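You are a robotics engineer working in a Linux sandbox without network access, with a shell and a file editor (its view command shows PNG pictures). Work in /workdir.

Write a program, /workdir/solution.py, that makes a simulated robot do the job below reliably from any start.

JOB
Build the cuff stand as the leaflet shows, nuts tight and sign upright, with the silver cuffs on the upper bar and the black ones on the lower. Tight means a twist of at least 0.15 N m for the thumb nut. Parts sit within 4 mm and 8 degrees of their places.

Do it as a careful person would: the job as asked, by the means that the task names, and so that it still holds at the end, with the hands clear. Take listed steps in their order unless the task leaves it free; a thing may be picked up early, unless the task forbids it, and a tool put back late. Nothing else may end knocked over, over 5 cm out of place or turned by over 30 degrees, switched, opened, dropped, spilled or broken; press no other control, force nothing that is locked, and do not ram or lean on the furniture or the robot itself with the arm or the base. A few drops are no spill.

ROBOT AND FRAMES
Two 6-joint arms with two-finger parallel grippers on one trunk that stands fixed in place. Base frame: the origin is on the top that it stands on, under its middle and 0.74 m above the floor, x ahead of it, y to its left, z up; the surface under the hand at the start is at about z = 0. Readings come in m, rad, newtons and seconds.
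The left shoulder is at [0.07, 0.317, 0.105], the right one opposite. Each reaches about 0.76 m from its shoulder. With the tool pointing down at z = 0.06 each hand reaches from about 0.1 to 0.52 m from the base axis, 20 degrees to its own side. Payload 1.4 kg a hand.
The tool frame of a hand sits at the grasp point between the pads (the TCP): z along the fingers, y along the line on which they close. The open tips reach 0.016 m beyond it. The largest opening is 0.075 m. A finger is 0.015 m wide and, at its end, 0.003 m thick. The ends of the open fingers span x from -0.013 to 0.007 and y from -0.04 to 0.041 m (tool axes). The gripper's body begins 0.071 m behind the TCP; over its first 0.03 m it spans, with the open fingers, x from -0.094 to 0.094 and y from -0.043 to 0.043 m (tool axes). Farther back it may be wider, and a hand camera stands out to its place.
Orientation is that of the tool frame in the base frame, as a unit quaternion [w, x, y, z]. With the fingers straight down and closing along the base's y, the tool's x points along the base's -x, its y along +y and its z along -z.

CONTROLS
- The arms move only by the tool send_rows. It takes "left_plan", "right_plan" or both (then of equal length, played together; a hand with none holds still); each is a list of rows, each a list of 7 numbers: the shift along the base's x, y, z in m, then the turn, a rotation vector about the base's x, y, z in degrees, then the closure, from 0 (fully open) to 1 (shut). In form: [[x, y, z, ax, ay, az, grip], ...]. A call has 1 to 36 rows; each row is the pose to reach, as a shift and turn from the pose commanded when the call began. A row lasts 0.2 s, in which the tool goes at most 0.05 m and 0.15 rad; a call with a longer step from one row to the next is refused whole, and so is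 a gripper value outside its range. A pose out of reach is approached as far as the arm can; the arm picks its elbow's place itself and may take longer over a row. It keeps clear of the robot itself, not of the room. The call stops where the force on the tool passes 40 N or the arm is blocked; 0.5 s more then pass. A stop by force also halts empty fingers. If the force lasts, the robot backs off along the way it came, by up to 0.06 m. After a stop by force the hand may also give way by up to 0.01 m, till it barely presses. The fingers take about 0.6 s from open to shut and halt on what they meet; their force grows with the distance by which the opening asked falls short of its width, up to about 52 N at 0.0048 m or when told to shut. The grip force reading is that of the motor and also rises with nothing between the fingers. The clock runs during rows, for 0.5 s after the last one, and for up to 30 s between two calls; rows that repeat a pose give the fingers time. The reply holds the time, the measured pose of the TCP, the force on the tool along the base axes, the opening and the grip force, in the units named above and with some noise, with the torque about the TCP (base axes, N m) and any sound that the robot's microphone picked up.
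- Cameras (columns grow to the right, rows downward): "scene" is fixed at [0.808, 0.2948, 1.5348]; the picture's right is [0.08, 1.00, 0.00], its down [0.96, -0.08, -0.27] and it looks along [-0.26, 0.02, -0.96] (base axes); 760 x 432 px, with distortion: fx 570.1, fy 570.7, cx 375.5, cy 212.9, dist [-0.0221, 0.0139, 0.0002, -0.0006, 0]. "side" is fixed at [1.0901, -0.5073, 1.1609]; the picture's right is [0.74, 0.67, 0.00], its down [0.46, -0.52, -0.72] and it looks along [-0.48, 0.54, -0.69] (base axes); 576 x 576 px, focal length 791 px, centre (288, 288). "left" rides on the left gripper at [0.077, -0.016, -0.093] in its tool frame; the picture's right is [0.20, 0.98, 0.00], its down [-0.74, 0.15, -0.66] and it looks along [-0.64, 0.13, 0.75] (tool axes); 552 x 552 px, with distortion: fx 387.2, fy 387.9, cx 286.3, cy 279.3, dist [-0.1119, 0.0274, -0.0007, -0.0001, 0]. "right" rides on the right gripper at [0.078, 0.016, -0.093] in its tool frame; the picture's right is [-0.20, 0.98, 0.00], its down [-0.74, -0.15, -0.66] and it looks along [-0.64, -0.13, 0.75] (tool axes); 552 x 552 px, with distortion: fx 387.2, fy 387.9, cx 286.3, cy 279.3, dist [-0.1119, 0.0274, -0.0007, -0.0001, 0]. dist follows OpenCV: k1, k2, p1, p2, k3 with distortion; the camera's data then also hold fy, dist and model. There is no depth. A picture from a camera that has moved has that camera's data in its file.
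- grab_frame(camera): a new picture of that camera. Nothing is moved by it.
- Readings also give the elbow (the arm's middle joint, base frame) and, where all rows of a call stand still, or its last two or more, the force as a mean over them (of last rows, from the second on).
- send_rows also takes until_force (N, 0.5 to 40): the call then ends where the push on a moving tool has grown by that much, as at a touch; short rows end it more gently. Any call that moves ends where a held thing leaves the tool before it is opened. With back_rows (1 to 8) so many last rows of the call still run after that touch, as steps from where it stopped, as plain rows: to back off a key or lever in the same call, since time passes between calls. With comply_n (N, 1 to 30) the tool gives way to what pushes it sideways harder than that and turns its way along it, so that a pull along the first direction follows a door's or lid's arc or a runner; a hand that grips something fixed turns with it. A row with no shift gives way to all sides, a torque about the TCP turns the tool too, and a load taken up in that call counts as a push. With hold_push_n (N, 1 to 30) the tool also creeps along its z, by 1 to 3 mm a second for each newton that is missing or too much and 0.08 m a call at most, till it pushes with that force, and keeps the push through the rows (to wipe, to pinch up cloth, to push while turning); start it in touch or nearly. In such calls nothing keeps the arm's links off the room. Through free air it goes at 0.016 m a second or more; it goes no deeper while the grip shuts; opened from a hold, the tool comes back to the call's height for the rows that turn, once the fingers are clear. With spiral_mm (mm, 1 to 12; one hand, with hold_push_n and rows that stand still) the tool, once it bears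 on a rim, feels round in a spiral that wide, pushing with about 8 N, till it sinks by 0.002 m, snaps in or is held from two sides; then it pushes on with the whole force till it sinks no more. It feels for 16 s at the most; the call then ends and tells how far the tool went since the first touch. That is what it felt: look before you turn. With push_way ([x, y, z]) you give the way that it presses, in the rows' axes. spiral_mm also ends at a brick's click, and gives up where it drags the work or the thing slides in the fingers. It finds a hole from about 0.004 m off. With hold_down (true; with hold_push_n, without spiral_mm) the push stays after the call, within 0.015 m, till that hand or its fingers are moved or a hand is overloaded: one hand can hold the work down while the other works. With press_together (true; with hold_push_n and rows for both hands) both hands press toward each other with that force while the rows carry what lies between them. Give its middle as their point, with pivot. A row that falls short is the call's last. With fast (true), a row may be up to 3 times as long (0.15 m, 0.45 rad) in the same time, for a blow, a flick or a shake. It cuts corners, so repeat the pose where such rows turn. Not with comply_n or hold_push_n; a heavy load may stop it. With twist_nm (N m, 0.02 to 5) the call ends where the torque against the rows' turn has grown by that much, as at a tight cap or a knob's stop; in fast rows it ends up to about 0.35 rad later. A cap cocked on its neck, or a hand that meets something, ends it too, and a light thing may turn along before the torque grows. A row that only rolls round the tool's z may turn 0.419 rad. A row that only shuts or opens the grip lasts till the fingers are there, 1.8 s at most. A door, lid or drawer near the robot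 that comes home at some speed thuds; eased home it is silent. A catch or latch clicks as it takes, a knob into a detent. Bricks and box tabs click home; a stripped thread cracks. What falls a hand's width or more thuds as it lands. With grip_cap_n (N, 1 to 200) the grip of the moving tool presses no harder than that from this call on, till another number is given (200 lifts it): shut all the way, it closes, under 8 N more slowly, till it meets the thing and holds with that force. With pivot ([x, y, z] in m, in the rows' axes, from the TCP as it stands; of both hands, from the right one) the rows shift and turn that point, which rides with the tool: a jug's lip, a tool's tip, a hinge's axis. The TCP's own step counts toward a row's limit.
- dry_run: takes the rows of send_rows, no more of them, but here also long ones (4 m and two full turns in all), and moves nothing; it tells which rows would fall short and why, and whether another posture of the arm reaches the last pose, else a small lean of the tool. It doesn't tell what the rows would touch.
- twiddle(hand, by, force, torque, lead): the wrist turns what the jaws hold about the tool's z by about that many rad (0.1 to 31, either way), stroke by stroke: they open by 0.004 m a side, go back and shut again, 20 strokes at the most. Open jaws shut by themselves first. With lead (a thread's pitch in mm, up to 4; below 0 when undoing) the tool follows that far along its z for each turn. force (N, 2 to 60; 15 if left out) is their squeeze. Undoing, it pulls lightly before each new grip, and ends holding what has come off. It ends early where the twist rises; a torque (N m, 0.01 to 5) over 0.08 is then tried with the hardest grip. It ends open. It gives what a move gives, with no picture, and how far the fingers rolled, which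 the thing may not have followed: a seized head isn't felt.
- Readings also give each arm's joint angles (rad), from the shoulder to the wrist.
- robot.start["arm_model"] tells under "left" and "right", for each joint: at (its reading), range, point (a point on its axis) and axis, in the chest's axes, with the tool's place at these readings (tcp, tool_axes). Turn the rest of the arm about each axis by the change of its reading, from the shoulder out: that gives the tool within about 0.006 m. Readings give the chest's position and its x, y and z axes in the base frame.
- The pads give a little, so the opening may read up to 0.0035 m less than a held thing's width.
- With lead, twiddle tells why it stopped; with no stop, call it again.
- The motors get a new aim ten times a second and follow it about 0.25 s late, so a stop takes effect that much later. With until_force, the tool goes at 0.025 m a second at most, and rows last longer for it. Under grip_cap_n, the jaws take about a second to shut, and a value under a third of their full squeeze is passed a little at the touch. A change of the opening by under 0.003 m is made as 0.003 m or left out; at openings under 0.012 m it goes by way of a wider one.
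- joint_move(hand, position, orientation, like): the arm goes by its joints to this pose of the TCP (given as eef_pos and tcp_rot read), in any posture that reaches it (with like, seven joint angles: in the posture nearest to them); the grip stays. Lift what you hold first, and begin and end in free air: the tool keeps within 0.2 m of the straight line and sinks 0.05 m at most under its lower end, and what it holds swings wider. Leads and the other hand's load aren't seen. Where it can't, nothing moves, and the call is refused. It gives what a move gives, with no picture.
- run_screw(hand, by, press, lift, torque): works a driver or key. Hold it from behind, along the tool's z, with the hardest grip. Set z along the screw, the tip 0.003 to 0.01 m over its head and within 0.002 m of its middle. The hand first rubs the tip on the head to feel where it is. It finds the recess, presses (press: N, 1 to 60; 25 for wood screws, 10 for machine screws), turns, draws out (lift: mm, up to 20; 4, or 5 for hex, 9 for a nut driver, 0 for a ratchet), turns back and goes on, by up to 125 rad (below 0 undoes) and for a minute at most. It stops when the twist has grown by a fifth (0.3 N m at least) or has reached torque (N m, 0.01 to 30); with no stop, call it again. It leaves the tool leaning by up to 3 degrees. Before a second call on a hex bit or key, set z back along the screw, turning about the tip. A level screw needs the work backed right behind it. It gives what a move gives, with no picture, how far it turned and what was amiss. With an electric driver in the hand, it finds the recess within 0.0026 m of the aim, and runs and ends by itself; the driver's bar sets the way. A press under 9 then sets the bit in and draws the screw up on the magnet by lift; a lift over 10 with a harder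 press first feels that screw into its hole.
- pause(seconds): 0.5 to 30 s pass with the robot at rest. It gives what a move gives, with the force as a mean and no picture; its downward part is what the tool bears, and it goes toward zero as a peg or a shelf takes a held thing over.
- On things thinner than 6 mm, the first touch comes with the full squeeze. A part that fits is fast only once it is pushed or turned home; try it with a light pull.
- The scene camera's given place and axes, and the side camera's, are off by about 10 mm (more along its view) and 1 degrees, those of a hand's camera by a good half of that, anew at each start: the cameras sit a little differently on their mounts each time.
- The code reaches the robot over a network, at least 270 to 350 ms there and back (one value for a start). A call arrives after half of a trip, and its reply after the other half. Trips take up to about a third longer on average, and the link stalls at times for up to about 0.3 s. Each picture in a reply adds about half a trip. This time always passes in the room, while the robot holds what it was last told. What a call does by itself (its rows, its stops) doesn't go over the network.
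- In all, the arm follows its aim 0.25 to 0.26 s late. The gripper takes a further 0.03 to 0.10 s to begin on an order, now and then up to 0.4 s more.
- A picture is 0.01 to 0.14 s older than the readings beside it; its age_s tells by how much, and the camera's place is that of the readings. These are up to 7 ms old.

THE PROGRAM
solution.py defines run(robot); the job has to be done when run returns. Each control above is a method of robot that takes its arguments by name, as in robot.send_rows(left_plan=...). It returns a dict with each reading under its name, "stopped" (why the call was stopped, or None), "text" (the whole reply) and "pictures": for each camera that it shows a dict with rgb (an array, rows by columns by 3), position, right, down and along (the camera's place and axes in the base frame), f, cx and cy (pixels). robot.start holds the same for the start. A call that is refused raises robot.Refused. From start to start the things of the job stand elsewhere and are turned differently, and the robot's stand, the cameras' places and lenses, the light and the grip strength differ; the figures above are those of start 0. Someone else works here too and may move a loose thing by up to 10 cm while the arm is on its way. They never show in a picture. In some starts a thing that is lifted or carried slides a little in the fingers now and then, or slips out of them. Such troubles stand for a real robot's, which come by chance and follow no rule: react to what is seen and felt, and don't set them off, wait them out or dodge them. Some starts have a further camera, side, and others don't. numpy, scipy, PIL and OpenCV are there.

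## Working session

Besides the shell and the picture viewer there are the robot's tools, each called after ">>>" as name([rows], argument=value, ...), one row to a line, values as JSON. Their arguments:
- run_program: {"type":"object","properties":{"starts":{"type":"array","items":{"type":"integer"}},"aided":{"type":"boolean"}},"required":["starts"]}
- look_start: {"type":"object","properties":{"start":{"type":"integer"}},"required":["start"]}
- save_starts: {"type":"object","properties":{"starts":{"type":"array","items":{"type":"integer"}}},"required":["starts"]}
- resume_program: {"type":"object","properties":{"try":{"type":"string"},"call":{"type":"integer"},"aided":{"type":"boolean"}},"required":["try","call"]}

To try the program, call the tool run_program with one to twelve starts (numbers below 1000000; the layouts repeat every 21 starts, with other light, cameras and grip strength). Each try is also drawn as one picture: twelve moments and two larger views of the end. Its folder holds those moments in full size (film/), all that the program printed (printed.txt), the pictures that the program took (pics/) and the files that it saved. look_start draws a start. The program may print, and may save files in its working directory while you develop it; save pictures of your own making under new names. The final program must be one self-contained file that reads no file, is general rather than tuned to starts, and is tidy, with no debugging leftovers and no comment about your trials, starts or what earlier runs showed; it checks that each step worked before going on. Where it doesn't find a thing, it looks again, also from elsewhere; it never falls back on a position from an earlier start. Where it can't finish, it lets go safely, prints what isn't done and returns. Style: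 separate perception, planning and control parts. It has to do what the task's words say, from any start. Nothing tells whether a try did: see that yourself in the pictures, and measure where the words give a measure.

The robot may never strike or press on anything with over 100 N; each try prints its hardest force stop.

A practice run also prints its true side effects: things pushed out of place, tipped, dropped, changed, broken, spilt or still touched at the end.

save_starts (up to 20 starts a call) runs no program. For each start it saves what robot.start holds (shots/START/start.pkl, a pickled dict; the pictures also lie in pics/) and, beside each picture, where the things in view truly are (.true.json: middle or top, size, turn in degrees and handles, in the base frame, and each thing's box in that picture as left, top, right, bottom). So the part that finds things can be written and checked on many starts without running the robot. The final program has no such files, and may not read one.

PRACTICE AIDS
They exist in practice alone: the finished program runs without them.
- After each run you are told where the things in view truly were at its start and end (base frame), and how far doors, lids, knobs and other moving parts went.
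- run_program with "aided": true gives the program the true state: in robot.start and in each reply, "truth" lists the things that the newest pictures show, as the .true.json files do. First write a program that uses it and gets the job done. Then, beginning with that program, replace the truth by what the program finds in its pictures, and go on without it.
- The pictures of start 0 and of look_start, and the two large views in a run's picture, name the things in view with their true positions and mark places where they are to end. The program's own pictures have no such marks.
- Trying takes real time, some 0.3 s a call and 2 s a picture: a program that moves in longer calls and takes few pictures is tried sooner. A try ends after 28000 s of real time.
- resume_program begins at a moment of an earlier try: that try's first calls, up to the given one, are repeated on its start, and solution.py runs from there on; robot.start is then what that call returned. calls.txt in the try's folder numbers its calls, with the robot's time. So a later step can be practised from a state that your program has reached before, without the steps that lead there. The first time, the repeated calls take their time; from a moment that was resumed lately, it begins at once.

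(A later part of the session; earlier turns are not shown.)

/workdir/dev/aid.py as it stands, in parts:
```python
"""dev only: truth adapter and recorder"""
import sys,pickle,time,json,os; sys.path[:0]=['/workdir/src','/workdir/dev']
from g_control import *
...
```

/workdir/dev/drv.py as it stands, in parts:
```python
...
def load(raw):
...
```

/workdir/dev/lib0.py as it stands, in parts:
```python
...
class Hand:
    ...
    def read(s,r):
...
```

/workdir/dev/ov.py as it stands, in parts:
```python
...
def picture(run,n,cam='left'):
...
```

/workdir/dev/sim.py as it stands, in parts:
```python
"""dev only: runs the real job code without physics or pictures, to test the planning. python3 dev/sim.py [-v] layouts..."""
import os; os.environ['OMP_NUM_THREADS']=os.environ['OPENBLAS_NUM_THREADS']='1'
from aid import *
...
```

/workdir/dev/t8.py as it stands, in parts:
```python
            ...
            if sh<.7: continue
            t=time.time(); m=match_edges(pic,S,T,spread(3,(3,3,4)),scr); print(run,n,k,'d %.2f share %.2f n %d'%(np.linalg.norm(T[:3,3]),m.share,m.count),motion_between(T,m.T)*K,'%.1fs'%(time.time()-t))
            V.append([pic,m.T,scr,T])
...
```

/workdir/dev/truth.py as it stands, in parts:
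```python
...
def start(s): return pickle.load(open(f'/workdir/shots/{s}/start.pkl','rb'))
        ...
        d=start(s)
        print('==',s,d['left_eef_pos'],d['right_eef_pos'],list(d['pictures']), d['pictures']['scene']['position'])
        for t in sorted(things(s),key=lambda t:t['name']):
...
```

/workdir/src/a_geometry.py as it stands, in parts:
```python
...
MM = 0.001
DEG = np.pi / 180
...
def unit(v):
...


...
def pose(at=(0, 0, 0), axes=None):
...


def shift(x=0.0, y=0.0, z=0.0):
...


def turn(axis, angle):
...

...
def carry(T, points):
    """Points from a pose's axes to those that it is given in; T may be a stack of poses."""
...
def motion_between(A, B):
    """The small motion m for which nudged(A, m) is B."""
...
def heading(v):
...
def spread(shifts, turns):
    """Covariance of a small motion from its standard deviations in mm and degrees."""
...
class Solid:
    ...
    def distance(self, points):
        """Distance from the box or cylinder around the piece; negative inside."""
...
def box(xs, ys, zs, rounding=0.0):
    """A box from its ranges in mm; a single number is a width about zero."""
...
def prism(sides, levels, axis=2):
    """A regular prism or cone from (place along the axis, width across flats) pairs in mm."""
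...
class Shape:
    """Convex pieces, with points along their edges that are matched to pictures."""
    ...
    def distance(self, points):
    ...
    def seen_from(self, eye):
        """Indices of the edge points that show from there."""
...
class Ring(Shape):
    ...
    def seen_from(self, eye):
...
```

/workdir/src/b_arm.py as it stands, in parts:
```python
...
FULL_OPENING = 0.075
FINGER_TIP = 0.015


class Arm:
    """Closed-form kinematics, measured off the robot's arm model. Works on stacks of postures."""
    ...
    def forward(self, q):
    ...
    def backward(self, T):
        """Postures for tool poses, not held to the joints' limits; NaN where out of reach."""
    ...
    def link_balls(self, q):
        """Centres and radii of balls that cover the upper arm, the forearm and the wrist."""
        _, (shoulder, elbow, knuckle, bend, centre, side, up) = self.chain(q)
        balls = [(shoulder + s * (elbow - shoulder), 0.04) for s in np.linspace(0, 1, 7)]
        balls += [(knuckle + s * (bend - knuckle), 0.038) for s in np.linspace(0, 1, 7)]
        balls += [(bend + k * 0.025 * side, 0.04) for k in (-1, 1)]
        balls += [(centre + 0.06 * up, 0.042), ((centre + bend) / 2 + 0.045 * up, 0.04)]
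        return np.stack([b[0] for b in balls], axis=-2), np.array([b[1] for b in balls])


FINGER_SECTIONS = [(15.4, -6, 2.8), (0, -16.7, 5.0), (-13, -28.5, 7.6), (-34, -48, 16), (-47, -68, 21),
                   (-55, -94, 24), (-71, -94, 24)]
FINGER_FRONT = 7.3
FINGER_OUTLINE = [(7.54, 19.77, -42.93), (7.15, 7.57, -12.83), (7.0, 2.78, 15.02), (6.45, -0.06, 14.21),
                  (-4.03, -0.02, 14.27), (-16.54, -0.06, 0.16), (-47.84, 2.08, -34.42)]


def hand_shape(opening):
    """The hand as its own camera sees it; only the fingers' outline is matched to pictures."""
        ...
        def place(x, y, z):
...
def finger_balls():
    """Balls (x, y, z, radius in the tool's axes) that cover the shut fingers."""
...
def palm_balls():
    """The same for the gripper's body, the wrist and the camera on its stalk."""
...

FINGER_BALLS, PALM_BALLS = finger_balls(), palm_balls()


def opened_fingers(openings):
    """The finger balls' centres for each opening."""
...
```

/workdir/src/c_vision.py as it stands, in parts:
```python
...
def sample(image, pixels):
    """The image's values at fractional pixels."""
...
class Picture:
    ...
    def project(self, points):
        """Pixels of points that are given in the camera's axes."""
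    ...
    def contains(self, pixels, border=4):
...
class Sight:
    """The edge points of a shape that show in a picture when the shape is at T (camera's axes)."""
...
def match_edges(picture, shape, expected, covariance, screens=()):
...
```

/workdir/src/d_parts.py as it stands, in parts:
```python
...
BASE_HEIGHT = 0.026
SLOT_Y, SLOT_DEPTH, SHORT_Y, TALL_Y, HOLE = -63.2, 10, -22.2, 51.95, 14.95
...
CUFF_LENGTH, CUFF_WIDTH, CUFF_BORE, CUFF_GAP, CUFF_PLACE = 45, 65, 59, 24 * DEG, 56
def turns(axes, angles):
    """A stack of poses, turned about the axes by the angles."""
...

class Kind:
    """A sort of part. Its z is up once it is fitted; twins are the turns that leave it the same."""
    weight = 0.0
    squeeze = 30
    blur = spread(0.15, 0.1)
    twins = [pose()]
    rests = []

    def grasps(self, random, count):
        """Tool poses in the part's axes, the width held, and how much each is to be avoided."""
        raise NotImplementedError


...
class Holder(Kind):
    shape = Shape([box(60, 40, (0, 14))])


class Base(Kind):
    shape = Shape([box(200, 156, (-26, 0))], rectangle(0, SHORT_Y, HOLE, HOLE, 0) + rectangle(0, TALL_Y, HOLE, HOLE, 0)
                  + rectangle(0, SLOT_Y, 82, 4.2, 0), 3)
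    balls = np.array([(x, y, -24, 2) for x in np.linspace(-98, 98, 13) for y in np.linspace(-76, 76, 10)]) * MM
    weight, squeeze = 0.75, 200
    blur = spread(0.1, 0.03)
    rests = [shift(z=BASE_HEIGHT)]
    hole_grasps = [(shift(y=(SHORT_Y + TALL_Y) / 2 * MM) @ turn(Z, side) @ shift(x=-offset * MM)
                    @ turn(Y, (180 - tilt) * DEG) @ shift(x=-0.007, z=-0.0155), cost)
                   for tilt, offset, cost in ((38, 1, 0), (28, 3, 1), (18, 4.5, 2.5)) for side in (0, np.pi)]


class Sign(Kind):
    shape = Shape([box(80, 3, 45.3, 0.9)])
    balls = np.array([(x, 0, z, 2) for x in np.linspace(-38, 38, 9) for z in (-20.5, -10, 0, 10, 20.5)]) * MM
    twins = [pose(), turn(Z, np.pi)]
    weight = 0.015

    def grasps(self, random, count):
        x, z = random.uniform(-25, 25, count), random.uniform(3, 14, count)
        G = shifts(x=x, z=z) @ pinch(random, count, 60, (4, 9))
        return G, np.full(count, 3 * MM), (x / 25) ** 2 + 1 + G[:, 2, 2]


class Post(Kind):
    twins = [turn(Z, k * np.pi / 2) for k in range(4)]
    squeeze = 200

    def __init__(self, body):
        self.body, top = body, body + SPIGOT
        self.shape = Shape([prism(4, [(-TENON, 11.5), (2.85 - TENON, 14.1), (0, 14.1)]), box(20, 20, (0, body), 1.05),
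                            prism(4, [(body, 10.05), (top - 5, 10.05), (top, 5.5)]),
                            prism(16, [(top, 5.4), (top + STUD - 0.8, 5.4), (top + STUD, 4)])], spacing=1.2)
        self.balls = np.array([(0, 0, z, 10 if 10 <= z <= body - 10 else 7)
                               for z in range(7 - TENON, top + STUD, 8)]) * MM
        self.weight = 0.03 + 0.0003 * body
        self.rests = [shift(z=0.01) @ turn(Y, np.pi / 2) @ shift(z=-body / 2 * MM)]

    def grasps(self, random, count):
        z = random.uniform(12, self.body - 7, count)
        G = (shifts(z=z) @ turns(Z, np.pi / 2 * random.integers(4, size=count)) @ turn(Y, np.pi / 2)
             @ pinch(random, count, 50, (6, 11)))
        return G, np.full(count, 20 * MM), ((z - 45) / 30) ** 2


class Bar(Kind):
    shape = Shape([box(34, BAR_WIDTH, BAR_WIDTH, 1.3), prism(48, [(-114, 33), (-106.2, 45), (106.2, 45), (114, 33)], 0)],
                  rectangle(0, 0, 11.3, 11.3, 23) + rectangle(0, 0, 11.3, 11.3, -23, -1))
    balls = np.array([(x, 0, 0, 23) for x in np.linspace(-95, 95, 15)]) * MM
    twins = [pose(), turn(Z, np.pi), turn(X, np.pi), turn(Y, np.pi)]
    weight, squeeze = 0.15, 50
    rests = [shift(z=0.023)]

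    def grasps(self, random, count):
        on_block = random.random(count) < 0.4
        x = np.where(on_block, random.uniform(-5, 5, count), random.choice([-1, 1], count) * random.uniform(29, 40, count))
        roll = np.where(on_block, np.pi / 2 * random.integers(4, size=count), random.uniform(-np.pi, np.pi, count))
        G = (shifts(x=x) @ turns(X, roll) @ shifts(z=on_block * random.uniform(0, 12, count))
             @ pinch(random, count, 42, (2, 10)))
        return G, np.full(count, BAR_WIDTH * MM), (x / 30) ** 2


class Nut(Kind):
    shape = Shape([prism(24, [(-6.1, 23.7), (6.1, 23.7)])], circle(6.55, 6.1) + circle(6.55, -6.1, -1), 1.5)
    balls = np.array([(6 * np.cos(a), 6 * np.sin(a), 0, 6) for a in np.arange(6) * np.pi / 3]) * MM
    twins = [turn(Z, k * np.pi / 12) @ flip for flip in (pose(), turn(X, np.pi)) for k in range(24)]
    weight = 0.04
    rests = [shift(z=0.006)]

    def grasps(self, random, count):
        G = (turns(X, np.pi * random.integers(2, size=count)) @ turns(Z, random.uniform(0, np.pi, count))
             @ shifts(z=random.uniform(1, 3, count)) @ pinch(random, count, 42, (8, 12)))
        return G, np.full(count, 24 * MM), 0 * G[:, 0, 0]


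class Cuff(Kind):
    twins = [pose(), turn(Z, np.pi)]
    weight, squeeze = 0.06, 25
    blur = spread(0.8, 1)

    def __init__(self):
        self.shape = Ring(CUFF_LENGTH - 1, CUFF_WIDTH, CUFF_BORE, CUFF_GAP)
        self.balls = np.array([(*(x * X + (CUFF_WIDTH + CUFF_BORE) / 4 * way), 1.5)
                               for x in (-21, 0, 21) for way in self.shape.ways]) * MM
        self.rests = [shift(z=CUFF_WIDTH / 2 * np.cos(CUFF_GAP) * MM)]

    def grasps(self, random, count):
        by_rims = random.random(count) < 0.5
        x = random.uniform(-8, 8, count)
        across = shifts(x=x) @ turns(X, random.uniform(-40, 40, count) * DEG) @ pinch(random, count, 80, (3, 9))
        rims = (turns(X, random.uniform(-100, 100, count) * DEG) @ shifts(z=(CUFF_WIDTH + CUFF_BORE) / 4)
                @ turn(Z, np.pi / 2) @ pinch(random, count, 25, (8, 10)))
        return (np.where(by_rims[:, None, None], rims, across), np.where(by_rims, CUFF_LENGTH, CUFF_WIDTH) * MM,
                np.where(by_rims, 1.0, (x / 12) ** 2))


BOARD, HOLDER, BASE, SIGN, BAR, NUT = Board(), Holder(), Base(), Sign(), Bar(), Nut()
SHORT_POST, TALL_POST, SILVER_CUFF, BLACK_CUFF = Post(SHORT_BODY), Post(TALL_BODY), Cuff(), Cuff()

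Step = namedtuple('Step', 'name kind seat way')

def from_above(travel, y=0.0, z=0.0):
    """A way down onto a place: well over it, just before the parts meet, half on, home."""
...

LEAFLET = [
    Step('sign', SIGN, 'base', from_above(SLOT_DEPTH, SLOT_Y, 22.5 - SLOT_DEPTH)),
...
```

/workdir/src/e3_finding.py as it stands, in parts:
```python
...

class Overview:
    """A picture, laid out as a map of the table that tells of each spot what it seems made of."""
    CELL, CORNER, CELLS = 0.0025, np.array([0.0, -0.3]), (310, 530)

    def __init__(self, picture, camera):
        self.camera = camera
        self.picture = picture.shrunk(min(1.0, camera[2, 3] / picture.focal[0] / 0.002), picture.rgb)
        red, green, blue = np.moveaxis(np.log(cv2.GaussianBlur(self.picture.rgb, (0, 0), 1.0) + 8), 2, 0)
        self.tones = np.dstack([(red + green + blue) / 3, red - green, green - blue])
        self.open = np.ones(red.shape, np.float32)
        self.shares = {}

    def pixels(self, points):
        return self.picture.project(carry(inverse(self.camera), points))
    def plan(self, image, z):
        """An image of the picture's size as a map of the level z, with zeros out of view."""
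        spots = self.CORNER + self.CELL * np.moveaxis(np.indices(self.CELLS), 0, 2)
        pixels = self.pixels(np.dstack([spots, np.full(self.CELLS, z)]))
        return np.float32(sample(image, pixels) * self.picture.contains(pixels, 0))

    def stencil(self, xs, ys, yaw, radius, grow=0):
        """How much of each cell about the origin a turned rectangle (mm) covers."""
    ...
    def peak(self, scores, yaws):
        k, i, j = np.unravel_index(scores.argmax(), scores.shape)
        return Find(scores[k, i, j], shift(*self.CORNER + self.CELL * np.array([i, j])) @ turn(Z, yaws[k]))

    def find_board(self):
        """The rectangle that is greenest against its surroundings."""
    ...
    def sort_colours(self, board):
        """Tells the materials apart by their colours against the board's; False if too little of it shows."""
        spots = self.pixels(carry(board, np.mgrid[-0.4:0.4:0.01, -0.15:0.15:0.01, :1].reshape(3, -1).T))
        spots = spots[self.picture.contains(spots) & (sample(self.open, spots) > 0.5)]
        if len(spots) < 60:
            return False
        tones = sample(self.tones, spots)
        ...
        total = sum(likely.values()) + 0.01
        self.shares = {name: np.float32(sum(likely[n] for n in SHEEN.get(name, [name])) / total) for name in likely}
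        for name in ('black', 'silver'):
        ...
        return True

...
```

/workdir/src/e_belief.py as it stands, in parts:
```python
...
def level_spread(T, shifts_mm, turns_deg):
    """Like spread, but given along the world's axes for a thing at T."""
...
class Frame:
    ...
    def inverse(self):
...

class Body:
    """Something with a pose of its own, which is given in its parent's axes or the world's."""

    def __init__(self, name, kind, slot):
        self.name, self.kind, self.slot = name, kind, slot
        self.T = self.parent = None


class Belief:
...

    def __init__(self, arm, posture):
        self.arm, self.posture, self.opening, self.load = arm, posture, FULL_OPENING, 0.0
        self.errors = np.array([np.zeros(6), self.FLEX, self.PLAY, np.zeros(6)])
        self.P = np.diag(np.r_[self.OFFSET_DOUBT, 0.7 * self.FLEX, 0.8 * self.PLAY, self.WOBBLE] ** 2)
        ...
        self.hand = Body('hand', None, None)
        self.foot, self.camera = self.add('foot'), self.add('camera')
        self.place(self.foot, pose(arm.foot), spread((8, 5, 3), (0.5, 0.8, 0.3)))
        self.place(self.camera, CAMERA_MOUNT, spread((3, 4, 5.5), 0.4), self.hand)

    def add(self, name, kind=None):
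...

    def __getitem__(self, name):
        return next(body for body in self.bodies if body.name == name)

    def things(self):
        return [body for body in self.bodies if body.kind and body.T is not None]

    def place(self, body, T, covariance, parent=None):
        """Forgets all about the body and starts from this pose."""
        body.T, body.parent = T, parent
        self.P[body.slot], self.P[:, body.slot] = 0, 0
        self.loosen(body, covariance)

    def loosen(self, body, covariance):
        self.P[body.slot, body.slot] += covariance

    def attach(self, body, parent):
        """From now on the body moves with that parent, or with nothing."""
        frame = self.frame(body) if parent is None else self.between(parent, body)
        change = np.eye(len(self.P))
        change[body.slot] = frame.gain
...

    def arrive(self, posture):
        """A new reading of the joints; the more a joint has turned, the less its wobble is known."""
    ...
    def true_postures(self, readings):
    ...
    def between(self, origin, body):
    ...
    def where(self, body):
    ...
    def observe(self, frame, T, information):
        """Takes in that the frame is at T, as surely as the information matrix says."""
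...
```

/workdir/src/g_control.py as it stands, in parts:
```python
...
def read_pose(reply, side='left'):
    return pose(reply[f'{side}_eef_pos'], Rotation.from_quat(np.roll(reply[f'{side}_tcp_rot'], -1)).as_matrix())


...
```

View /workdir/dev/m.png

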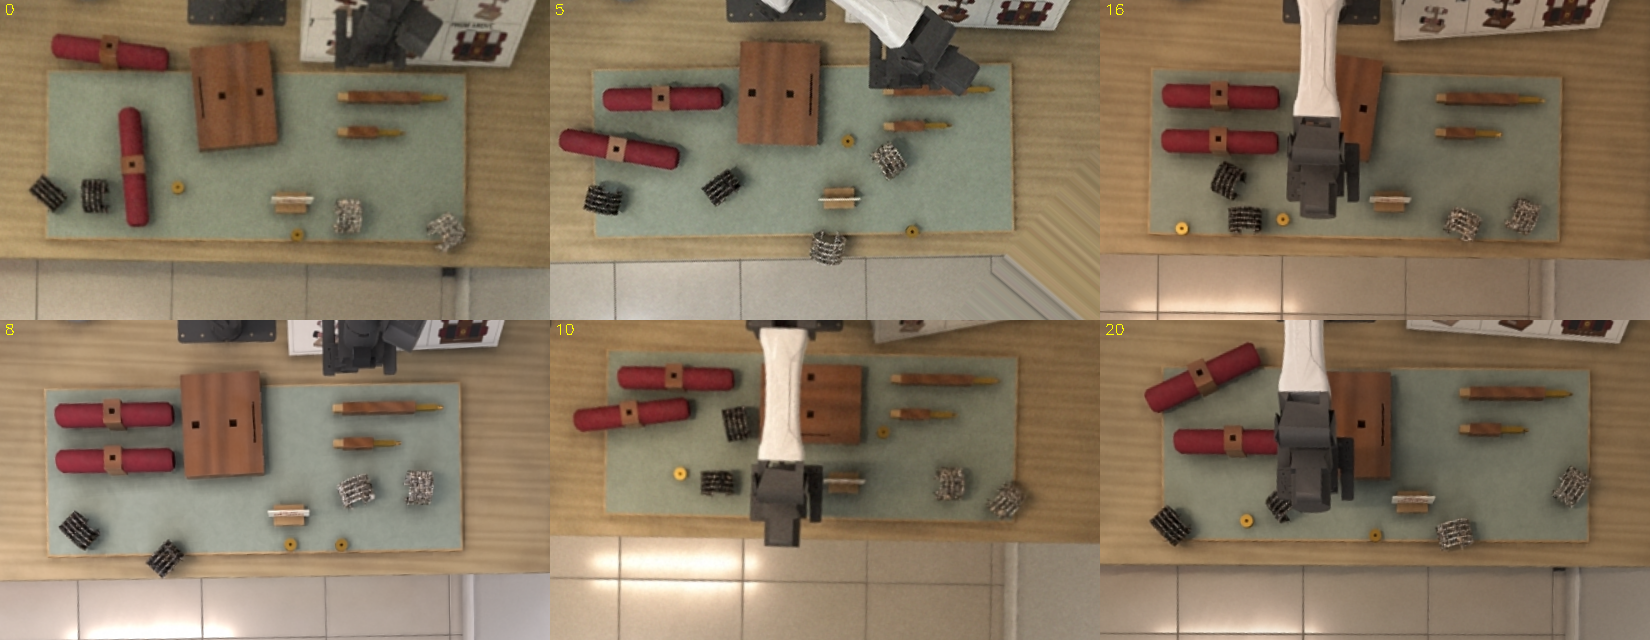

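```bash
cd /workdir && cp -r src /tmp/src_ctx5 && mkdir -p old && cp -r src old/src_ctx5
python3 - <<'E'
import re
def sub(f,a,b,n=1):
    s=open(f).read(); assert s.count(a)>=1,(f,a); open(f,'w').write(s.replace(a,b) if n==0 else s.replace(a,b,n))
f='src/b_arm.py'
sub(f,'''        return np.stack([b[0] for b in balls], axis=-2), np.array([b[1] for b in balls])
''','''        return np.stack([b[0] for b in balls], axis=-2), np.array([b[1] for b in balls])

    def own_gap(self, q):
        """How far the hand is from the arm's foot and upper arm."""
        links, thick = self.link_balls(q)
        centres, radii = carry(self.forward(q), HAND_BALLS[:, :3]), HAND_BALLS[:, 3]
        upper = np.linalg.norm(centres[..., None, :] - links[..., None, :7, :], axis=-1) - thick[:7]
        return (np.minimum(upper.min(-1), FOOT.distance(centres - self.foot)) - radii).min(-1)
''')
sub(f,'''FINGER_BALLS, PALM_BALLS = finger_balls(), palm_balls()
''','''FINGER_BALLS, PALM_BALLS = finger_balls(), palm_balls()
HAND_BALLS = np.vstack([PALM_BALLS, np.array([(0, y, z, 8) for y in (-35, 0, 35) for z in (8, -25)]) * MM])
FOOT = prism(12, [(0, 149), (135, 149)])
''')
sub(f,'''FINGER_TIP = 0.015
''','')

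f='src/d_parts.py'
sub(f,'''    """A sort of part. Its z is up once it is fitted; twins are the turns that leave it the same."""
    weight = 0.0
    squeeze = 30
    blur = spread(0.15, 0.1)
    twins = [pose()]
    rests = []
''','''    """A sort of part. Its z is up once it is fitted."""
    weight = 0.0
    squeeze = 30
    flat = False                # whether the pads hold it by flat faces
    blur = spread(0.15, 0.1)    # the least error of its pose in one picture
    play = spread(0.5, 2)       # how loosely it sits at its place
    twins = [pose()]            # the turns that leave it the same
    rest = None                 # its pose when it lies on a level top at the origin
    stances = [pose()]          # from there, the poses that look alike from afar
''')
sub(f,'''    shape = Shape([box(60, 40, (0, 14))])
''','''    shape = Shape([box(60, 40, (0, 14))])
    rest = pose()
''')
sub(f,'''    rests = [shift(z=BASE_HEIGHT)]
    hole_grasps = [(shift(y=(SHORT_Y + TALL_Y) / 2 * MM) @ turn(Z, side) @ shift(x=-offset * MM)
                    @ turn(Y, (180 - tilt) * DEG) @ shift(x=-0.007, z=-0.0155), cost)
                   for tilt, offset, cost in ((38, 1, 0), (28, 3, 1), (18, 4.5, 2.5)) for side in (0, np.pi)]
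''','''    rest = shift(z=BASE_HEIGHT)
    stances = [pose(), turn(Z, np.pi)]
    hole_grasps = [(shift(y=(SHORT_Y + TALL_Y) / 2 * MM) @ turn(Z, side) @ dip(tilt, offset), cost)
                   for tilt, offset, cost in ((38, 1, 0), (28, 3, 1), (18, 4.5, 2.5)) for side in (0, np.pi)]
    hooks = [shift(y=SHORT_Y * MM) @ turn(Z, k * np.pi / 2) @ dip(38, 1) for k in range(4)]
''')
sub(f,'''class Kind:
''','''def dip(tilt, offset):
    """The tool's pose, tilted by so many degrees, with the fingertips' corners offset mm from the origin."""
    return shift(x=-offset * MM) @ turn(Y, (180 - tilt) * DEG) @ shift(x=-0.007, z=-0.0155)


class Kind:
''')
sub(f,'''    weight = 0.015
''','''    weight, flat = 0.015, True
    play = spread((0.7, 1, 0.3), (3, 0.3, 0.6))
''')
sub(f,'''    squeeze = 200

    def __init__(self, body):''','''    squeeze, flat = 200, True
    play = spread(0.3, 2)

    def __init__(self, body):''')
sub(f,"self.rests = [shift(z=0.01) @ turn(Y, np.pi / 2) @ shift(z=-body / 2 * MM)]","self.rest = shift(z=0.01) @ turn(Y, np.pi / 2) @ shift(z=-body / 2 * MM)")
sub(f,'''    rests = [shift(z=0.023)]
''','''    play = spread(0.5, (1, 1, 4))
    rest = shift(z=0.023)
    stances = list(turns(X, np.array([0, -40, 40, 90]) * DEG))
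''')
sub(f,'''    rests = [shift(z=0.006)]
''','''    play = spread((0.4, 0.4, 0.8), (1, 1, 0.1))
    rest = shift(z=0.006)
''')
sub(f,'''    blur = spread(0.8, 1)

''','''    blur = spread(0.8, 1)
    play = spread((2, 1.5, 0.7), (4, 2, 2))
    rest = shift(z=CUFF_WIDTH / 2 * np.cos(CUFF_GAP) * MM)
    stances = list(turns(Z, np.array([0, -30, 30, -60, 60, 90]) * DEG))

''')
sub(f,'''        self.rests = [shift(z=CUFF_WIDTH / 2 * np.cos(CUFF_GAP) * MM)]
''','')
sub(f,'''Step = namedtuple(''','''STOCK = [('base', BASE), ('bar', BAR), ('bar', BAR), ('tall post', TALL_POST), ('short post', SHORT_POST),
         ('black cuff', BLACK_CUFF), ('black cuff', BLACK_CUFF), ('silver cuff', SILVER_CUFF),
         ('silver cuff', SILVER_CUFF), ("sign's holder", HOLDER), ('nut', NUT), ('nut', NUT)]

Step = namedtuple(''')
sub(f,'''LEAFLET = [''','''INTO_HOLDER = from_above(9, z=27.5)
LEAFLET = [''')

f='src/e_belief.py'
sub(f,'''    """Something with a pose of its own, which is given in its parent's axes or the world's."""

    def __init__(self, name, kind, slot):
        self.name, self.kind, self.slot = name, kind, slot
        self.T = self.parent = None
''','''    """Something with a pose of its own, which is given in its parent's axes or the world's."""

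    def __init__(self, name, kind, slot):
        self.name, self.kind, self.slot = name, kind, slot
        self.T = self.parent = self.sighting = None
        self.state = MISSING
''')
sub(f,'''class Body:
''','''MISSING, SIGHTED, SURE = range(3)

LEAFLET_CORNER = Shape([box((-200, 0), 600, (0, 300))], spacing=500)
TRUNK = Shape([prism(12, [(0, 100), (90, 100)]), prism(12, [(0, 50), (900, 50)])], spacing=500)
FOOT_PLATE = Shape([box((-40, 45), 204, (0, 8)), prism(12, [(0, 100), (60, 100)])], spacing=500)
OTHER_ARM = Shape([box((-110, 400), 150, (-300, 130))], spacing=500)


class Body:
''')
sub(f,'''    def __init__(self, arm, posture):
        self.arm, self.posture, self.opening, self.load = arm, posture, FULL_OPENING, 0.0
''','''    def __init__(self, arm, posture, other_hand):
        self.arm, self.posture, self.opening, self.load = arm, posture, FULL_OPENING, 0.0
        self.other_hand = other_hand
''')
sub(f,'''        self.foot, self.camera = self.add('foot'), self.add('camera')
''','''        self.foot, self.camera, self.scene = self.add('foot'), self.add('hand camera'), self.add('scene camera')
        self.board, self.sign = self.add('board', BOARD), self.add('sign', SIGN)
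        self.stock = [self.add(name, kind) for name, kind in STOCK]
        self.base, self.holder = (next(body for body in self.stock if body.kind is kind) for kind in (BASE, HOLDER))
''')
sub(f,'''    def __getitem__(self, name):
        return next(body for body in self.bodies if body.name == name)

    def things(self):
        return [body for body in self.bodies if body.kind and body.T is not None]
''','''    def things(self):
        return [body for body in self.bodies if body.kind and body.state != MISSING]

    def fixtures(self):
        """Shapes and poses of what is to be kept clear of besides: the leaflet behind the board, and the robot."""
        placed = [(TRUNK, pose()), (FOOT_PLATE, pose(self.arm.foot)), (OTHER_ARM, self.other_hand)]
        if self.board.T is not None:
            corners = carry(self.board.T, BOARD.shape.corners)
            rear, edge = corners[:, 0].min(), max(corners[:, 1].mean() + 0.03, self.arm.foot[1] + 0.1)
            placed.append((LEAFLET_CORNER, shift(rear - 0.01, edge + 0.3) @ turn(Y, -27 * DEG)))
        return placed
''')
sub(f,'''    def place(self, body, T, covariance, parent=None):
        """Forgets all about the body and starts from this pose."""
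        body.T, body.parent = T, parent
''','''    def place(self, body, T, covariance, parent=None, state=SURE):
        """Forgets all about the body and starts from this pose."""
        body.T, body.parent, body.state, body.sighting = T, parent, state, None
''')
sub(f,'''    def attach(self, body, parent):
        """From now on the body moves with that parent, or with nothing."""
        frame = self.frame(body) if parent is None else self.between(parent, body)
''','''    def attach(self, body, parent, stance=pose()):
        """From now on the body moves with that parent, or with nothing; it may be given another stance."""
        frame = (self.frame(body) if parent is None else self.between(parent, body)) @ stance
''')
E
cat > dev/t18.py <<'E'
import sys,pickle,glob; sys.path[:0]=['src','dev']
from b_arm import *
from truth import start
d=start(1); arm=Arm(d['arm_model']['left'],np.array(d['chest position']))
out=pickle.load(open(glob.glob('/workdir/runs/033*/dry.pkl')[0],'rb')); q=np.array([o[0] for o in out]); bad=np.array(['body' in o[2] for o in out])
g=arm.own_gap(q)*1000; L,th=arm.link_balls(q); c=carry(arm.forward(q),PALM_BALLS[-3:,:3]); own=(np.linalg.norm(c[:,:,None]-L[:,None,:14],axis=-1)-PALM_BALLS[-3:,3:]-th[:14]).min((1,2))*1000
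for lo in range(-15,30,3): m=(g>=lo)&(g<lo+3); print(lo,m.sum(),bad[m].sum(),end=' | ')
print(); 
for k in np.flatnonzero(bad&(g>3)): print(np.round(g[k]),np.round(own[k]),np.round(q[k]/DEG),np.round(arm.forward(q[k])[:3,3],2),out[k][2][50:130])
print(np.sort(own[~bad])[:10].round())
E
python3 dev/t18.py
```

```text
-15 13 9 | -12 8 4 | -9 15 10 | -6 20 11 | -3 19 10 | 0 14 5 | 3 15 4 | 6 16 0 | 9 16 1 | 12 23 0 | 15 20 1 | 18 18 1 | 21 22 0 | 24 23 0 | 27 20 0 | 
6.0 56.0 [ 44. -17. 149.  65.  48.  41.] [0.02 0.15 0.08] would meet the robot's body; short by 0.066 m and 0.122 rad; no clear posture re
36.0 69.0 [ 57. -22. 140.  64.  81.  72.] [0.08 0.14 0.06] would meet the robot's body; short by 0.03 m and 0.017 rad; another posture of t
4.0 19.0 [ 58. -41. 146.  64.  31. -78.] [0.02 0.13 0.1 ] would meet the robot's body; short by 0.076 m and 0.489 rad; another posture of 
4.0 59.0 [ -1.  -5. 142.  80.  59.  70.] [0.14 0.18 0.08] would meet the robot's body; short by 0.012 m and 0.07 rad; no clear posture rea
4.0 70.0 [ 11. -42. 151.  59.  82.  99.] [0.19 0.21 0.05] would meet the robot's body; short by 0.004 m and 0.017 rad; no clear posture re
10.0 70.0 [ 63. -30. 140.  75.  84.  97.] [0.06 0.16 0.07] would meet the robot's body; short by 0.015 m and 0.017 rad; no clear posture re
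20.0 62.0 [-39. -45. 138.  86. 119. -65.] [0.04 0.43 0.14] would meet the robot's body; short by 0.021 m and 0.035 rad; no clear posture re
41.0 65.0 [-47.   2. 137.  70. 113. -61.] [0.07 0.45 0.05] would meet the robot's body; short by 0.055 m and 0.105 rad; no clear posture re
15.0 74.0 [ -17.  -43.  140.   75.   84. -111.] [0.19 0.36 0.09] would meet the robot's body; short by 0.006 m and 0.035 rad; no clear posture re
[-10.  -8.  -6.  -5.  -4.  -3.  -2.  -1.  -1.  -0.]
```

```bash
cd /workdir && cat > src/e2_eyes.py <<'E'
from e_belief import *  # dev


# ----------------------------------------------------------------------------------------------
# Perception: what the hand camera tells about things whose places are roughly known
# ----------------------------------------------------------------------------------------------

def plausible(expected, T, covariance):
    off = motion_between(expected, T)
    return off @ np.linalg.solve(covariance, off) < 20


def floored(information, covariance):
    """The information that is left when a further error is reckoned with."""
    return information @ np.linalg.inv(np.eye(6) + covariance @ information)


class Eyes:
    def __init__(self, robot, belief):
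        self.robot, self.belief = robot, belief
        self.picture = self.hand = self.fingers = None

    def snap(self):
        belief = self.belief
        self.picture = Picture(self.robot.grab_frame(camera='left')['pictures']['left'])
        belief.arrive(belief.arm.backward(self.picture.given_pose @ inverse(CAMERA_MOUNT)))
        self.hand, self.fingers = hand_shape(belief.opening)

    def screens(self, body):
        """What may hide the body, in the camera's axes."""
        belief = self.belief
        eye = inverse(belief.where(belief.camera))
        others = [(other.kind.shape, eye @ belief.where(other), 0.7 * MM) for other in belief.things()
                  if other is not body and other.kind is not BOARD]
        return [(self.hand, inverse(belief.camera.T), 0.8 * MM), *others]

    def share_in_view(self, body):
        """How much of the body's edges should show in the picture."""
        T, shape = self.belief.between(self.belief.camera, body).T, body.kind.shape
        if not self.picture.contains(self.picture.project(carry(T, shape.points))).any():
            return 0.0
        shown = len(Sight(self.picture, shape, T, self.screens(body)).points)
        return shown / max(len(shape.seen_from(inverse(T)[:3, 3])), 1)

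    def see_fingers(self):
        frame = self.belief.between(self.belief.camera, self.belief.hand)
        match = match_edges(self.picture, self.fingers, frame.T, self.belief.doubt(frame) + spread(0.3, 0.1))
        note('fingers', match, frame)  # dev
        if match.share > 0.6:
            self.belief.observe(frame, match.T, floored(match.information, spread(0.1, 0.03)))

    def see(self, body, slack=None):
        """Whether the body shows about where it is believed to be; if so, the belief is sharpened.

        Slack is the covariance of a move that it may have made since it was last seen."""
        belief, kind, screens = self.belief, body.kind, self.screens(body)
        frame = belief.between(belief.camera, body)
        doubt = 2 * belief.doubt(frame) + spread(0.5, 0.2)
        match, moved = match_edges(self.picture, kind.shape, frame.T, doubt, screens), 0
        if slack is not None:
            other = match_edges(self.picture, kind.shape, frame.T, doubt + slack, screens)
            off = motion_between(frame.T, other.T)
            surprise = off @ floored(other.information, doubt) @ off
            if surprise > 12 and (other.share > match.share + 0.04 or not plausible(frame.T, match.T, doubt)):
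                note('(tight)', match, frame)  # dev
                match, moved = other, slack
        seen = match.share > 0.55 and match.count > 15 and plausible(frame.T, match.T, doubt + moved)
        note(body.name, match, frame, seen, belief)  # dev
        if seen:
            blur = kind.blur + (spread(0.3, 0.8) if body.parent is belief.hand else 0)
            belief.loosen(body, moved)
            belief.observe(frame, match.T, floored(match.information, blur))
        return seen

    def see_lying(self, body):
        """The same for a loose thing, which may lie tilted on an edge."""
        return self.see(body, level_spread(self.belief.where(body), (4, 4, 7), (14, 14, 6)))

    def recognise(self, body):
        """The same for a thing that was only sighted from afar, and may lie in any of its stances."""
        belief, kind, screens = self.belief, body.kind, self.screens(body)

        def merit(k):
            frame = belief.between(belief.camera, body) @ kind.stances[k]
            slack = level_spread(belief.where(body) @ kind.stances[k], (2, 2, 4), (7, 7, 2))
            match = match_edges(self.picture, kind.shape, frame.T, 2 * belief.doubt(frame) + slack, screens)
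            note('(stance %d)' % k, match, frame)  # dev
            off = motion_between(frame.T, match.T)[3:]
            return match.share - 0.15 * np.linalg.norm(off) - 0.01 * (k > 0)

        if len(kind.stances) > 1:
            belief.attach(body, body.parent, kind.stances[max(range(len(kind.stances)), key=merit)])
        return self.see_lying(body)


def note(name, match, frame, seen=None, belief=None):  # dev
    K = np.repeat([1000, 57.3], 3)  # dev
    print('      see', name, seen, 'share %.2f n %d' % (match.share, match.count), 'off', np.round(motion_between(frame.T, match.T) * K, 1), '' if belief is None else 'sd %s' % np.round(np.sqrt(np.diag(belief.doubt(frame))) * K, 1))  # dev
E
python3 - <<'E'
def sub(f,a,b,n=1):
    s=open(f).read(); assert s.count(a)>=1,(f,a); open(f,'w').write(s.replace(a,b) if n==0 else s.replace(a,b,n))
f='src/e3_finding.py'
s=open(f).read()
a=s.index("SHEEN = "); b=s.index("class Overview")
s=s[:a]+'''GLOSSY = ('brass', 'pale wood')

# How a kind looks from above as it lies. Patches are (material, weight, x range, y range in mm) at that height;
# the look repeats after period degrees, tells the turn to within doubt degrees, and a clear score is not chance.
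Look = namedtuple('Look', 'height period doubt clear patches')


def post_look(body):
    half = body / 2
    return Look(0.018, 360, 4, 0.66, [('dark wood', 1, (-half, half), (-9, 9)),
                                      ('brass', 0.5, (half + 2, half + SPIGOT + 4), (-4, 4))])


LOOKS = {
    BASE: Look(0.026, 180, 2.5, 0.66, [('dark wood', 1, (-99, 99), (-77, 77))]),
    BAR: Look(0.03, 180, 3, 0.66, [('velvet', 1, (-112, -19), (-22, 22)), ('velvet', 1, (19, 112), (-22, 22)),
                                   ('dark wood', 0.3, (-15, 15), (-22, 22))]),
    TALL_POST: post_look(TALL_BODY),
    SHORT_POST: post_look(SHORT_BODY),
    BLACK_CUFF: Look(0.04, 180, 12, 0.5, [('black', 1, (-22, 22), (-31, 31))]),
    SILVER_CUFF: Look(0.04, 180, 12, 0.45, [('silver', 1, (-22, 22), (-31, 31))]),
    HOLDER: Look(0.014, 180, 8, 0.4, [('pale wood', 1, (-29, 29), (-19, 19))]),
    NUT: Look(0.012, 1, 0.1, 0.5, [('brass', 1, (-10, 10), (-10, 10))]),
}
Find = namedtuple('Find', 'score T')


'''+s[b:]
a=s.index("        self.shares = {name: np.float32(sum(likely")
s=s[:a]+'''        self.shares = {name: np.float32((likely[name] + (name in GLOSSY) * likely['glare']) / total) for name in likely}
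        for name in ('black', 'silver'):
            self.shares[name] *= np.clip(grain / 0.06 - 0.7, 0, 1)
        return True

    def scores(self, kind, yaws):
        """For each turn and spot, how well the kind's patches are filled, less what spills round them."""
        look = LOOKS[kind]
        radius = max(np.hypot(np.abs(xs).max(), np.abs(ys).max()) for _, _, xs, ys in look.patches) + 14
        weight = sum(patch[1] for patch in look.patches)
        scores = np.zeros((len(yaws), *self.CELLS), np.float32)
        for material in sorted({patch[0] for patch in look.patches}):
            plan = self.plan(self.shares[material] * self.open, BOARD_TOP + look.height)
            patches = [patch[1:] for patch in look.patches if patch[0] == material]
            for k, yaw in enumerate(yaws):
                inner, near, far = ([self.stencil(xs, ys, yaw, radius, grow) for _, xs, ys in patches]
                                    for grow in (0, 3, 12))
                rim = np.max(far, axis=0) - np.max(near, axis=0)
                kernel = sum(share * (area / area.sum() - rim / rim.sum()) for (share, _, _), area in zip(patches, inner))
                scores[k] += cv2.filter2D(plan, -1, kernel / weight, borderType=cv2.BORDER_CONSTANT)
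        return scores

    def find(self, kind, board, shunned):
        """The likeliest pose of such a thing on or beside the board, away from the shunned places."""
        yaws = np.arange(0, LOOKS[kind].period, 5 if kind.shape.radius > 0.1 else 10) * DEG
        beyond = -0.015 if kind is HOLDER else 0.13  # the holder has the table's colour
        allowed = (np.abs((self.spots - board[:2, 3]) @ board[:2, :2]) < BOARD.shape.corners.max(0)[:2] + beyond).all(2)
        for place in shunned:
            allowed &= np.linalg.norm(self.spots - place[:2], axis=2) > 0.02
        score, T = self.peak(self.scores(kind, yaws) * allowed, yaws)
        return Find(score, shift(z=BOARD_TOP) @ T @ kind.rest)

    def find_again(self, kind, T):
        """The best find close to a pose, or None if a thing there would be partly hidden."""
        pixels = self.pixels(carry(T, kind.shape.points))
        if (sample(self.open, pixels) * self.picture.contains(pixels)).mean() < 0.97:
            return None
        lying = T @ inverse(kind.rest)
        yaws = [heading(lying[:3, 0])]
        near = np.linalg.norm(self.spots - lying[:2, 3], axis=2) < 0.03
        score, T = self.peak(np.where(near, self.scores(kind, yaws), -1), yaws)
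        return Find(score, shift(z=BOARD_TOP) @ T @ kind.rest)


class Scout:
    """Keeps stock of the loose things, with the scene camera and the hand camera."""
    BALL = unit(np.array(list(itertools.product((-1, 0, 1), repeat=3))))

    def __init__(self, robot, belief):
        self.robot, self.belief = robot, belief
        self.mistakes = []
        belief.place(belief.scene, Picture(robot.start['pictures']['scene']).given_pose, spread((8, 8, 12), 0.8))

    def scene_picture(self):
        return Picture(self.robot.grab_frame(camera='scene')['pictures']['scene'])

    def overview(self, picture, camera, leave_out):
        """The picture's map without the robot and the bodies to leave out; None if it shows too little."""
        belief = self.belief
        view = Overview(picture, belief.where(camera))
        links, thick = belief.arm.link_balls(belief.true_postures(belief.posture))
        hand = carry(belief.where(belief.hand), np.vstack([PALM_BALLS[:, :3], opened_fingers(belief.opening)]))
        centres, radii = np.vstack([carry(belief.stand, links), hand]), np.r_[thick, PALM_BALLS[:, 3], FINGER_BALLS[:, 3]]
        view.hide(centres[:, None] + radii[:, None, None] * self.BALL, 0.012 if camera is belief.scene else 0.003)
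        if belief.board.state == MISSING:
            board = view.find_board()
            note_find('board', board)  # dev
            if board.score < 0.3:
                return None
            self.sight(belief.board, board.T, camera, 1)
        view.hide(carry(T, solid.corners) for shape, T in belief.fixtures() for solid in shape.solids)
        for body in leave_out:
            self.hide(view, body)
        return view if view.sort_colours(belief.board.T) else None

    def hide(self, view, body):
        view.hide([carry(self.belief.where(body), solid.corners) for solid in body.kind.shape.solids], 0.003)

    def sight(self, body, T, camera, turn_doubt):
        """Takes in that the camera shows the body lying at T, which is as uncertain as the camera's own place."""
        belief = self.belief
        belief.place(body, T, level_spread(T, (100, 100, 0.3), (0.25, 0.25, turn_doubt)), state=SIGHTED)
        frame = belief.between(camera, body)
        ray, information = unit(inverse(frame.T)[:3, 3]), np.zeros((6, 6))
        information[:3, :3] = (np.eye(3) - np.outer(ray, ray)) / 0.004 ** 2
        belief.observe(frame, frame.T, information)

    def missing(self):
        return [body for body in self.belief.stock if body.state == MISSING]

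    def search(self, picture, camera, strictness=1.0):
        """Looks in the picture for each thing that is missing."""
        belief = self.belief
        view = self.overview(picture, camera, [body for body in belief.things() if body is not belief.board])
        for body in self.missing() if view else []:
            look = LOOKS[body.kind]
            find = view.find(body.kind, belief.board.T, [place for kind, place in self.mistakes if kind is body.kind])
            note_find(body.name, find)  # dev
            if find.score > strictness * look.clear:
                self.sight(body, find.T, camera, look.doubt)
                self.hide(view, body)

    def give_up_on(self, body):
        """The body is not where it was thought to be."""
        self.mistakes.append((body.kind, self.belief.where(body)[:3, 3]))
        body.state = MISSING

    def notice_moves(self):
        """Whether the scene camera shows that a loose thing has been moved; then it is no longer sure."""
        belief, moved = self.belief, False
        riders = [body for body in belief.things() if body.parent is not None and body is not belief.sign]
        view = self.overview(self.scene_picture(), belief.scene, riders)
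        for body in belief.stock if view else []:
            find = body.state == SURE and body.parent is None and view.find_again(body.kind, body.T)
            if find:
                before, body.sighting = body.sighting or Find(LOOKS[body.kind].clear, body.T), find
                if find.score < 0.6 * before.score or np.linalg.norm((find.T - before.T)[:2, 3]) > 0.013:
                    print('   MOVED?', body.name, round(before.score, 2), round(find.score, 2), (find.T - before.T)[:2, 3] * 1000)  # dev
                    body.state, moved = SIGHTED, True
        return moved


def note_find(name, find):  # dev
    print('      find', name, '%.2f' % find.score, np.round(find.T[:2, 3], 3), round(heading(find.T[:3, 0]) / DEG))  # dev
'''
open(f,'w').write(s)
sub(f,'''        self.shares = {}

''','''        self.spots = self.CORNER + self.CELL * np.moveaxis(np.indices(self.CELLS), 0, 2)
        self.shares = {}

''')
sub(f,'''        spots = self.CORNER + self.CELL * np.moveaxis(np.indices(self.CELLS), 0, 2)
        pixels = self.pixels(np.dstack([spots, np.full(self.CELLS, z)]))''','''        pixels = self.pixels(np.dstack([self.spots, np.full(self.CELLS, z)]))''')
sub(f,"shift(*self.CORNER + self.CELL * np.array([i, j]))","shift(*self.spots[i, j])")
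E
cat > dev/t15.py <<'E'
import os; os.environ['OMP_NUM_THREADS']=os.environ['OPENBLAS_NUM_THREADS']='1'
import sys; sys.path[:0]=['/workdir/src','/workdir/dev']
import e3_finding; from e3_finding import *
from truth import start,things
import time
def read_pose(reply, side='left'): return pose(reply[f'{side}_eef_pos'], Rotation.from_quat(np.roll(reply[f'{side}_tcp_rot'], -1)).as_matrix())
for s in map(int,sys.argv[1:]):
    class R: pass
    r=R(); d=r.start=start(s); t0=time.time(); arm=Arm(d['arm_model']['left'],np.array(d['chest position'])); b=Belief(arm,arm.backward(read_pose(d)),read_pose(d,'right')); F=[]
    e3_finding.note_find=lambda n,f:F.append((n,f)); sc=Scout(r,b); pic=Picture(d['pictures']['scene']); sc.search(pic,b.scene); o='%2d'%s; B=F[0][1].T
    for n,f in F:
        o+=' %s %.0f'%(n[:3],f.score*100)
        if 'holder' in n: o+=str(np.round((inverse(B)@f.T)[:2,3]*1000-[70,-95]).astype(int))+'%.0f'%(heading(f.T[:3,0])/DEG); 
    v=sc.overview(pic,b.scene,[x for x in b.things() if x is not b.board]); o+=' /%.0f'%(100*v.find(HOLDER,B,[]).score)
    print(o,'%.0fs'%(time.time()-t0),flush=True)
E
seq 0 39 | xargs -P2 -n20 python3 dev/t15.py | sort -n
```

```text
 0 boa 67 bas 84 bar 88 bar 80 tal 85 sho 83 bla 80 bla 78 sil 71 sil 63 sig 52[-1  1]90 nut 85 nut 82 /15 10s
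 1 boa 62 bas 74 bar 54 bar 54 tal 89 sho 87 bla 73 bla 67 sil 64 sil 54 sig 43[-2 -2]90 nut 79 nut 30 /16 7s
 2 boa 61 bas 83 bar 86 bar 83 tal 84 sho 84 bla 76 bla 73 sil 64 sil 58 sig 37[-1 -1]90 nut 83 nut 81 /37 7s
 3 boa 56 bas 55 bar 78 bar 68 tal 80 sho 78 bla 51 bla 21 sil 63 sil 57 sig 39[3 0]90 nut 49 nut 49 /39 8s
 4 boa 56 bas 94 bar 89 bar 88 tal 86 sho 87 bla 80 bla 77 sil 74 sil 68 sig 47[0 3]90 nut 85 nut 83 /13 9s
 5 boa 59 bas 85 bar 87 bar 84 tal 54 sho 86 bla 80 bla 77 sil 57 sil 55 sig 47[-1  2]90 nut 84 nut 82 /13 8s
 6 boa 58 bas 89 bar 82 bar 79 tal 84 sho 88 bla 72 bla 65 sil 66 sil 65 sig 50[ 1 -2]90 nut 87 nut 85 /15 7s
 7 boa 54 bas 84 bar 89 bar 87 tal 83 sho 87 bla 80 bla 71 sil 64 sil 59 sig 43[-1 -2]90 nut 79 nut 79 /26 7s
 8 boa 60 bas 85 bar 88 bar 87 tal 88 sho 87 bla 79 bla 79 sil 72 sil 59 sig 53[ 1 -1]90 nut 82 nut 82 /20 7s
 9 boa 58 bas 78 bar 69 bar 48 tal 88 sho 86 bla 80 bla 20 sil 61 sil 60 sig 38[-1  2]90 nut 81 nut 43 /37 9s
10 boa 54 bas 53 bar 88 bar 86 tal 83 sho 85 bla 43 bla 43 sil 67 sil 67 sig 37[-1  1]90 nut 81 nut 77 /36 10s
11 boa 66 bas 16 bar 83 bar 67 tal 82 sho 81 bla 80 bla 71 sil 66 sil 60 sig 35[ 0 -7]120 nut 81 nut 62 /34 9s
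12 boa 45 bas 90 bar 90 bar 89 tal 85 sho 85 bla 82 bla 72 sil 66 sil 61 sig 54[3 0]90 nut 83 nut 81 /2 10s
13 boa 56 bas 57 bar 87 bar 74 tal 87 sho 89 bla 83 bla 76 sil 61 sil 54 sig 42[-4 -1]90 nut 84 nut 10 /19 8s
14 boa 59 bas 95 bar 89 bar 88 tal 75 sho 87 bla 80 bla 77 sil 66 sil 55 sig 42[-2  0]90 nut 86 nut 80 /11 9s
15 boa 54 bas 61 bar 82 bar 39 tal 85 sho 85 bla 81 bla 78 sil 64 sil 60 sig 41[ 3 -2]90 nut 77 nut 12 /9 9s
16 boa 61 bas 20 bar 88 bar 83 tal 85 sho 87 bla 72 bla 71 sil 72 sil 70 sig 48[-1 -2]90 nut 86 nut 83 /22 8s
17 boa 60 bas 91 bar 90 bar 86 tal 80 sho 79 bla 82 bla 67 sil 59 sil 57 sig 54[-4  0]90 nut 85 nut 82 /21 7s
18 boa 53 bas 46 bar 91 bar 90 tal 89 sho 89 bla 67 bla 30 sil 68 sil 62 sig 43[ 0 -3]90 nut 82 nut 44 /15 8s
19 boa 57 bas 50 bar 77 bar 76 tal 87 sho 87 bla 78 bla 74 sil 60 sil 59 sig 42[-2 -3]90 nut 82 nut 81 /17 10s
20 boa 49 bas 44 bar 82 bar 63 tal 86 sho 88 bla 76 bla 29 sil 65 sil 61 sig 39[-14  -3]90 nut 85 nut 84 /39 9s
21 boa 66 bas 84 bar 83 bar 81 tal 87 sho 87 bla 69 bla 72 sil 72 sil 60 sig 55[4 2]90 nut 87 nut 87 /16 8s
22 boa 64 bas 59 bar 70 bar 36 tal 87 sho 88 bla 80 bla 78 sil 63 sil 53 sig 46[-5 -3]90 nut 83 nut 16 /15 9s
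23 boa 67 bas 89 bar 89 bar 84 tal 83 sho 81 bla 79 bla 76 sil 64 sil 62 sig 52[1 1]90 nut 82 nut 80 /27 8s
24 boa 59 bas 55 bar 87 bar 60 tal 89 sho 88 bla 81 bla 67 sil 68 sil 67 sig 39[3 0]90 nut 85 nut 19 /38 8s
25 boa 52 bas 85 bar 89 bar 89 tal 48 sho 75 bla 76 bla 76 sil 63 sil 61 sig 38[3 2]90 nut 86 nut 85 /37 9s
26 boa 63 bas 89 bar 88 bar 84 tal 85 sho 85 bla 81 bla 81 sil 60 sil 55 sig 55[1 1]90 nut 84 nut 84 /23 7s
27 boa 56 bas 88 bar 82 bar 78 tal 80 sho 87 bla 71 bla 71 sil 66 sil 63 sig 46[-1 -2]90 nut 89 nut 89 /15 8s
28 boa 56 bas 92 bar 90 bar 90 tal 54 sho 88 bla 79 bla 76 sil 62 sil 62 sig 55[-4  1]90 nut 78 nut 67 /23 9s
29 boa 56 bas 86 bar 90 bar 89 tal 87 sho 86 bla 83 bla 82 sil 64 sil 64 sig 55[0 0]90 nut 81 nut 77 /12 7s
30 boa 43 bas 54 bar 85 bar 71 tal 78 sho 42 bla 63 bla 58 sil 41 sil 41 sig 37[-282  -60]0 nut 85 nut 82 /38 9s
31 boa 57 bas 26 bar 86 bar 83 tal 84 sho 85 bla 77 bla 69 sil 74 sil 65 sig 28[ 10 249]90 nut 84 nut 83 /28 8s
32 boa 62 bas 60 bar 85 bar 52 tal 82 sho 85 bla 79 bla 71 sil 63 sil 59 sig 39[-1 -2]90 nut 80 nut 9 /38 7s
33 boa 56 bas 86 bar 85 bar 82 tal 82 sho 81 bla 73 bla 72 sil 63 sil 63 sig 43[ 1 -1]90 nut 85 nut 81 /16 9s
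34 boa 59 bas 86 bar 49 bar 49 tal 90 sho 89 bla 79 bla 42 sil 68 sil 59 sig 49[ 0 -2]90 nut 86 nut 33 /14 11s
35 boa 67 bas 93 bar 91 bar 83 tal 89 sho 88 bla 81 bla 79 sil 63 sil 56 sig 48[0 0]90 nut 88 nut 87 /19 10s
36 boa 65 bas 28 bar 86 bar 39 tal 82 sho 83 bla 83 bla 77 sil 68 sil 58 sig 35[ -4 -11]70 nut 79 nut 15 /34 10s
37 boa 60 bas 50 bar 78 bar 64 tal 88 sho 89 bla 79 bla 59 sil 67 sil 66 sig 44[ 1 -2]90 nut 82 nut 38 /16 8s
38 boa 59 bas 90 bar 89 bar 86 tal 77 sho 82 bla 82 bla 64 sil 65 sil 62 sig 51[-1  2]90 nut 85 nut 82 /18 7s
39 boa 60 bas 45 bar 77 bar 68 tal 87 sho 86 bla 66 bla 62 sil 68 sil 64 sig 42[ 0 -3]90 nut 83 nut 80 /16 7s
```

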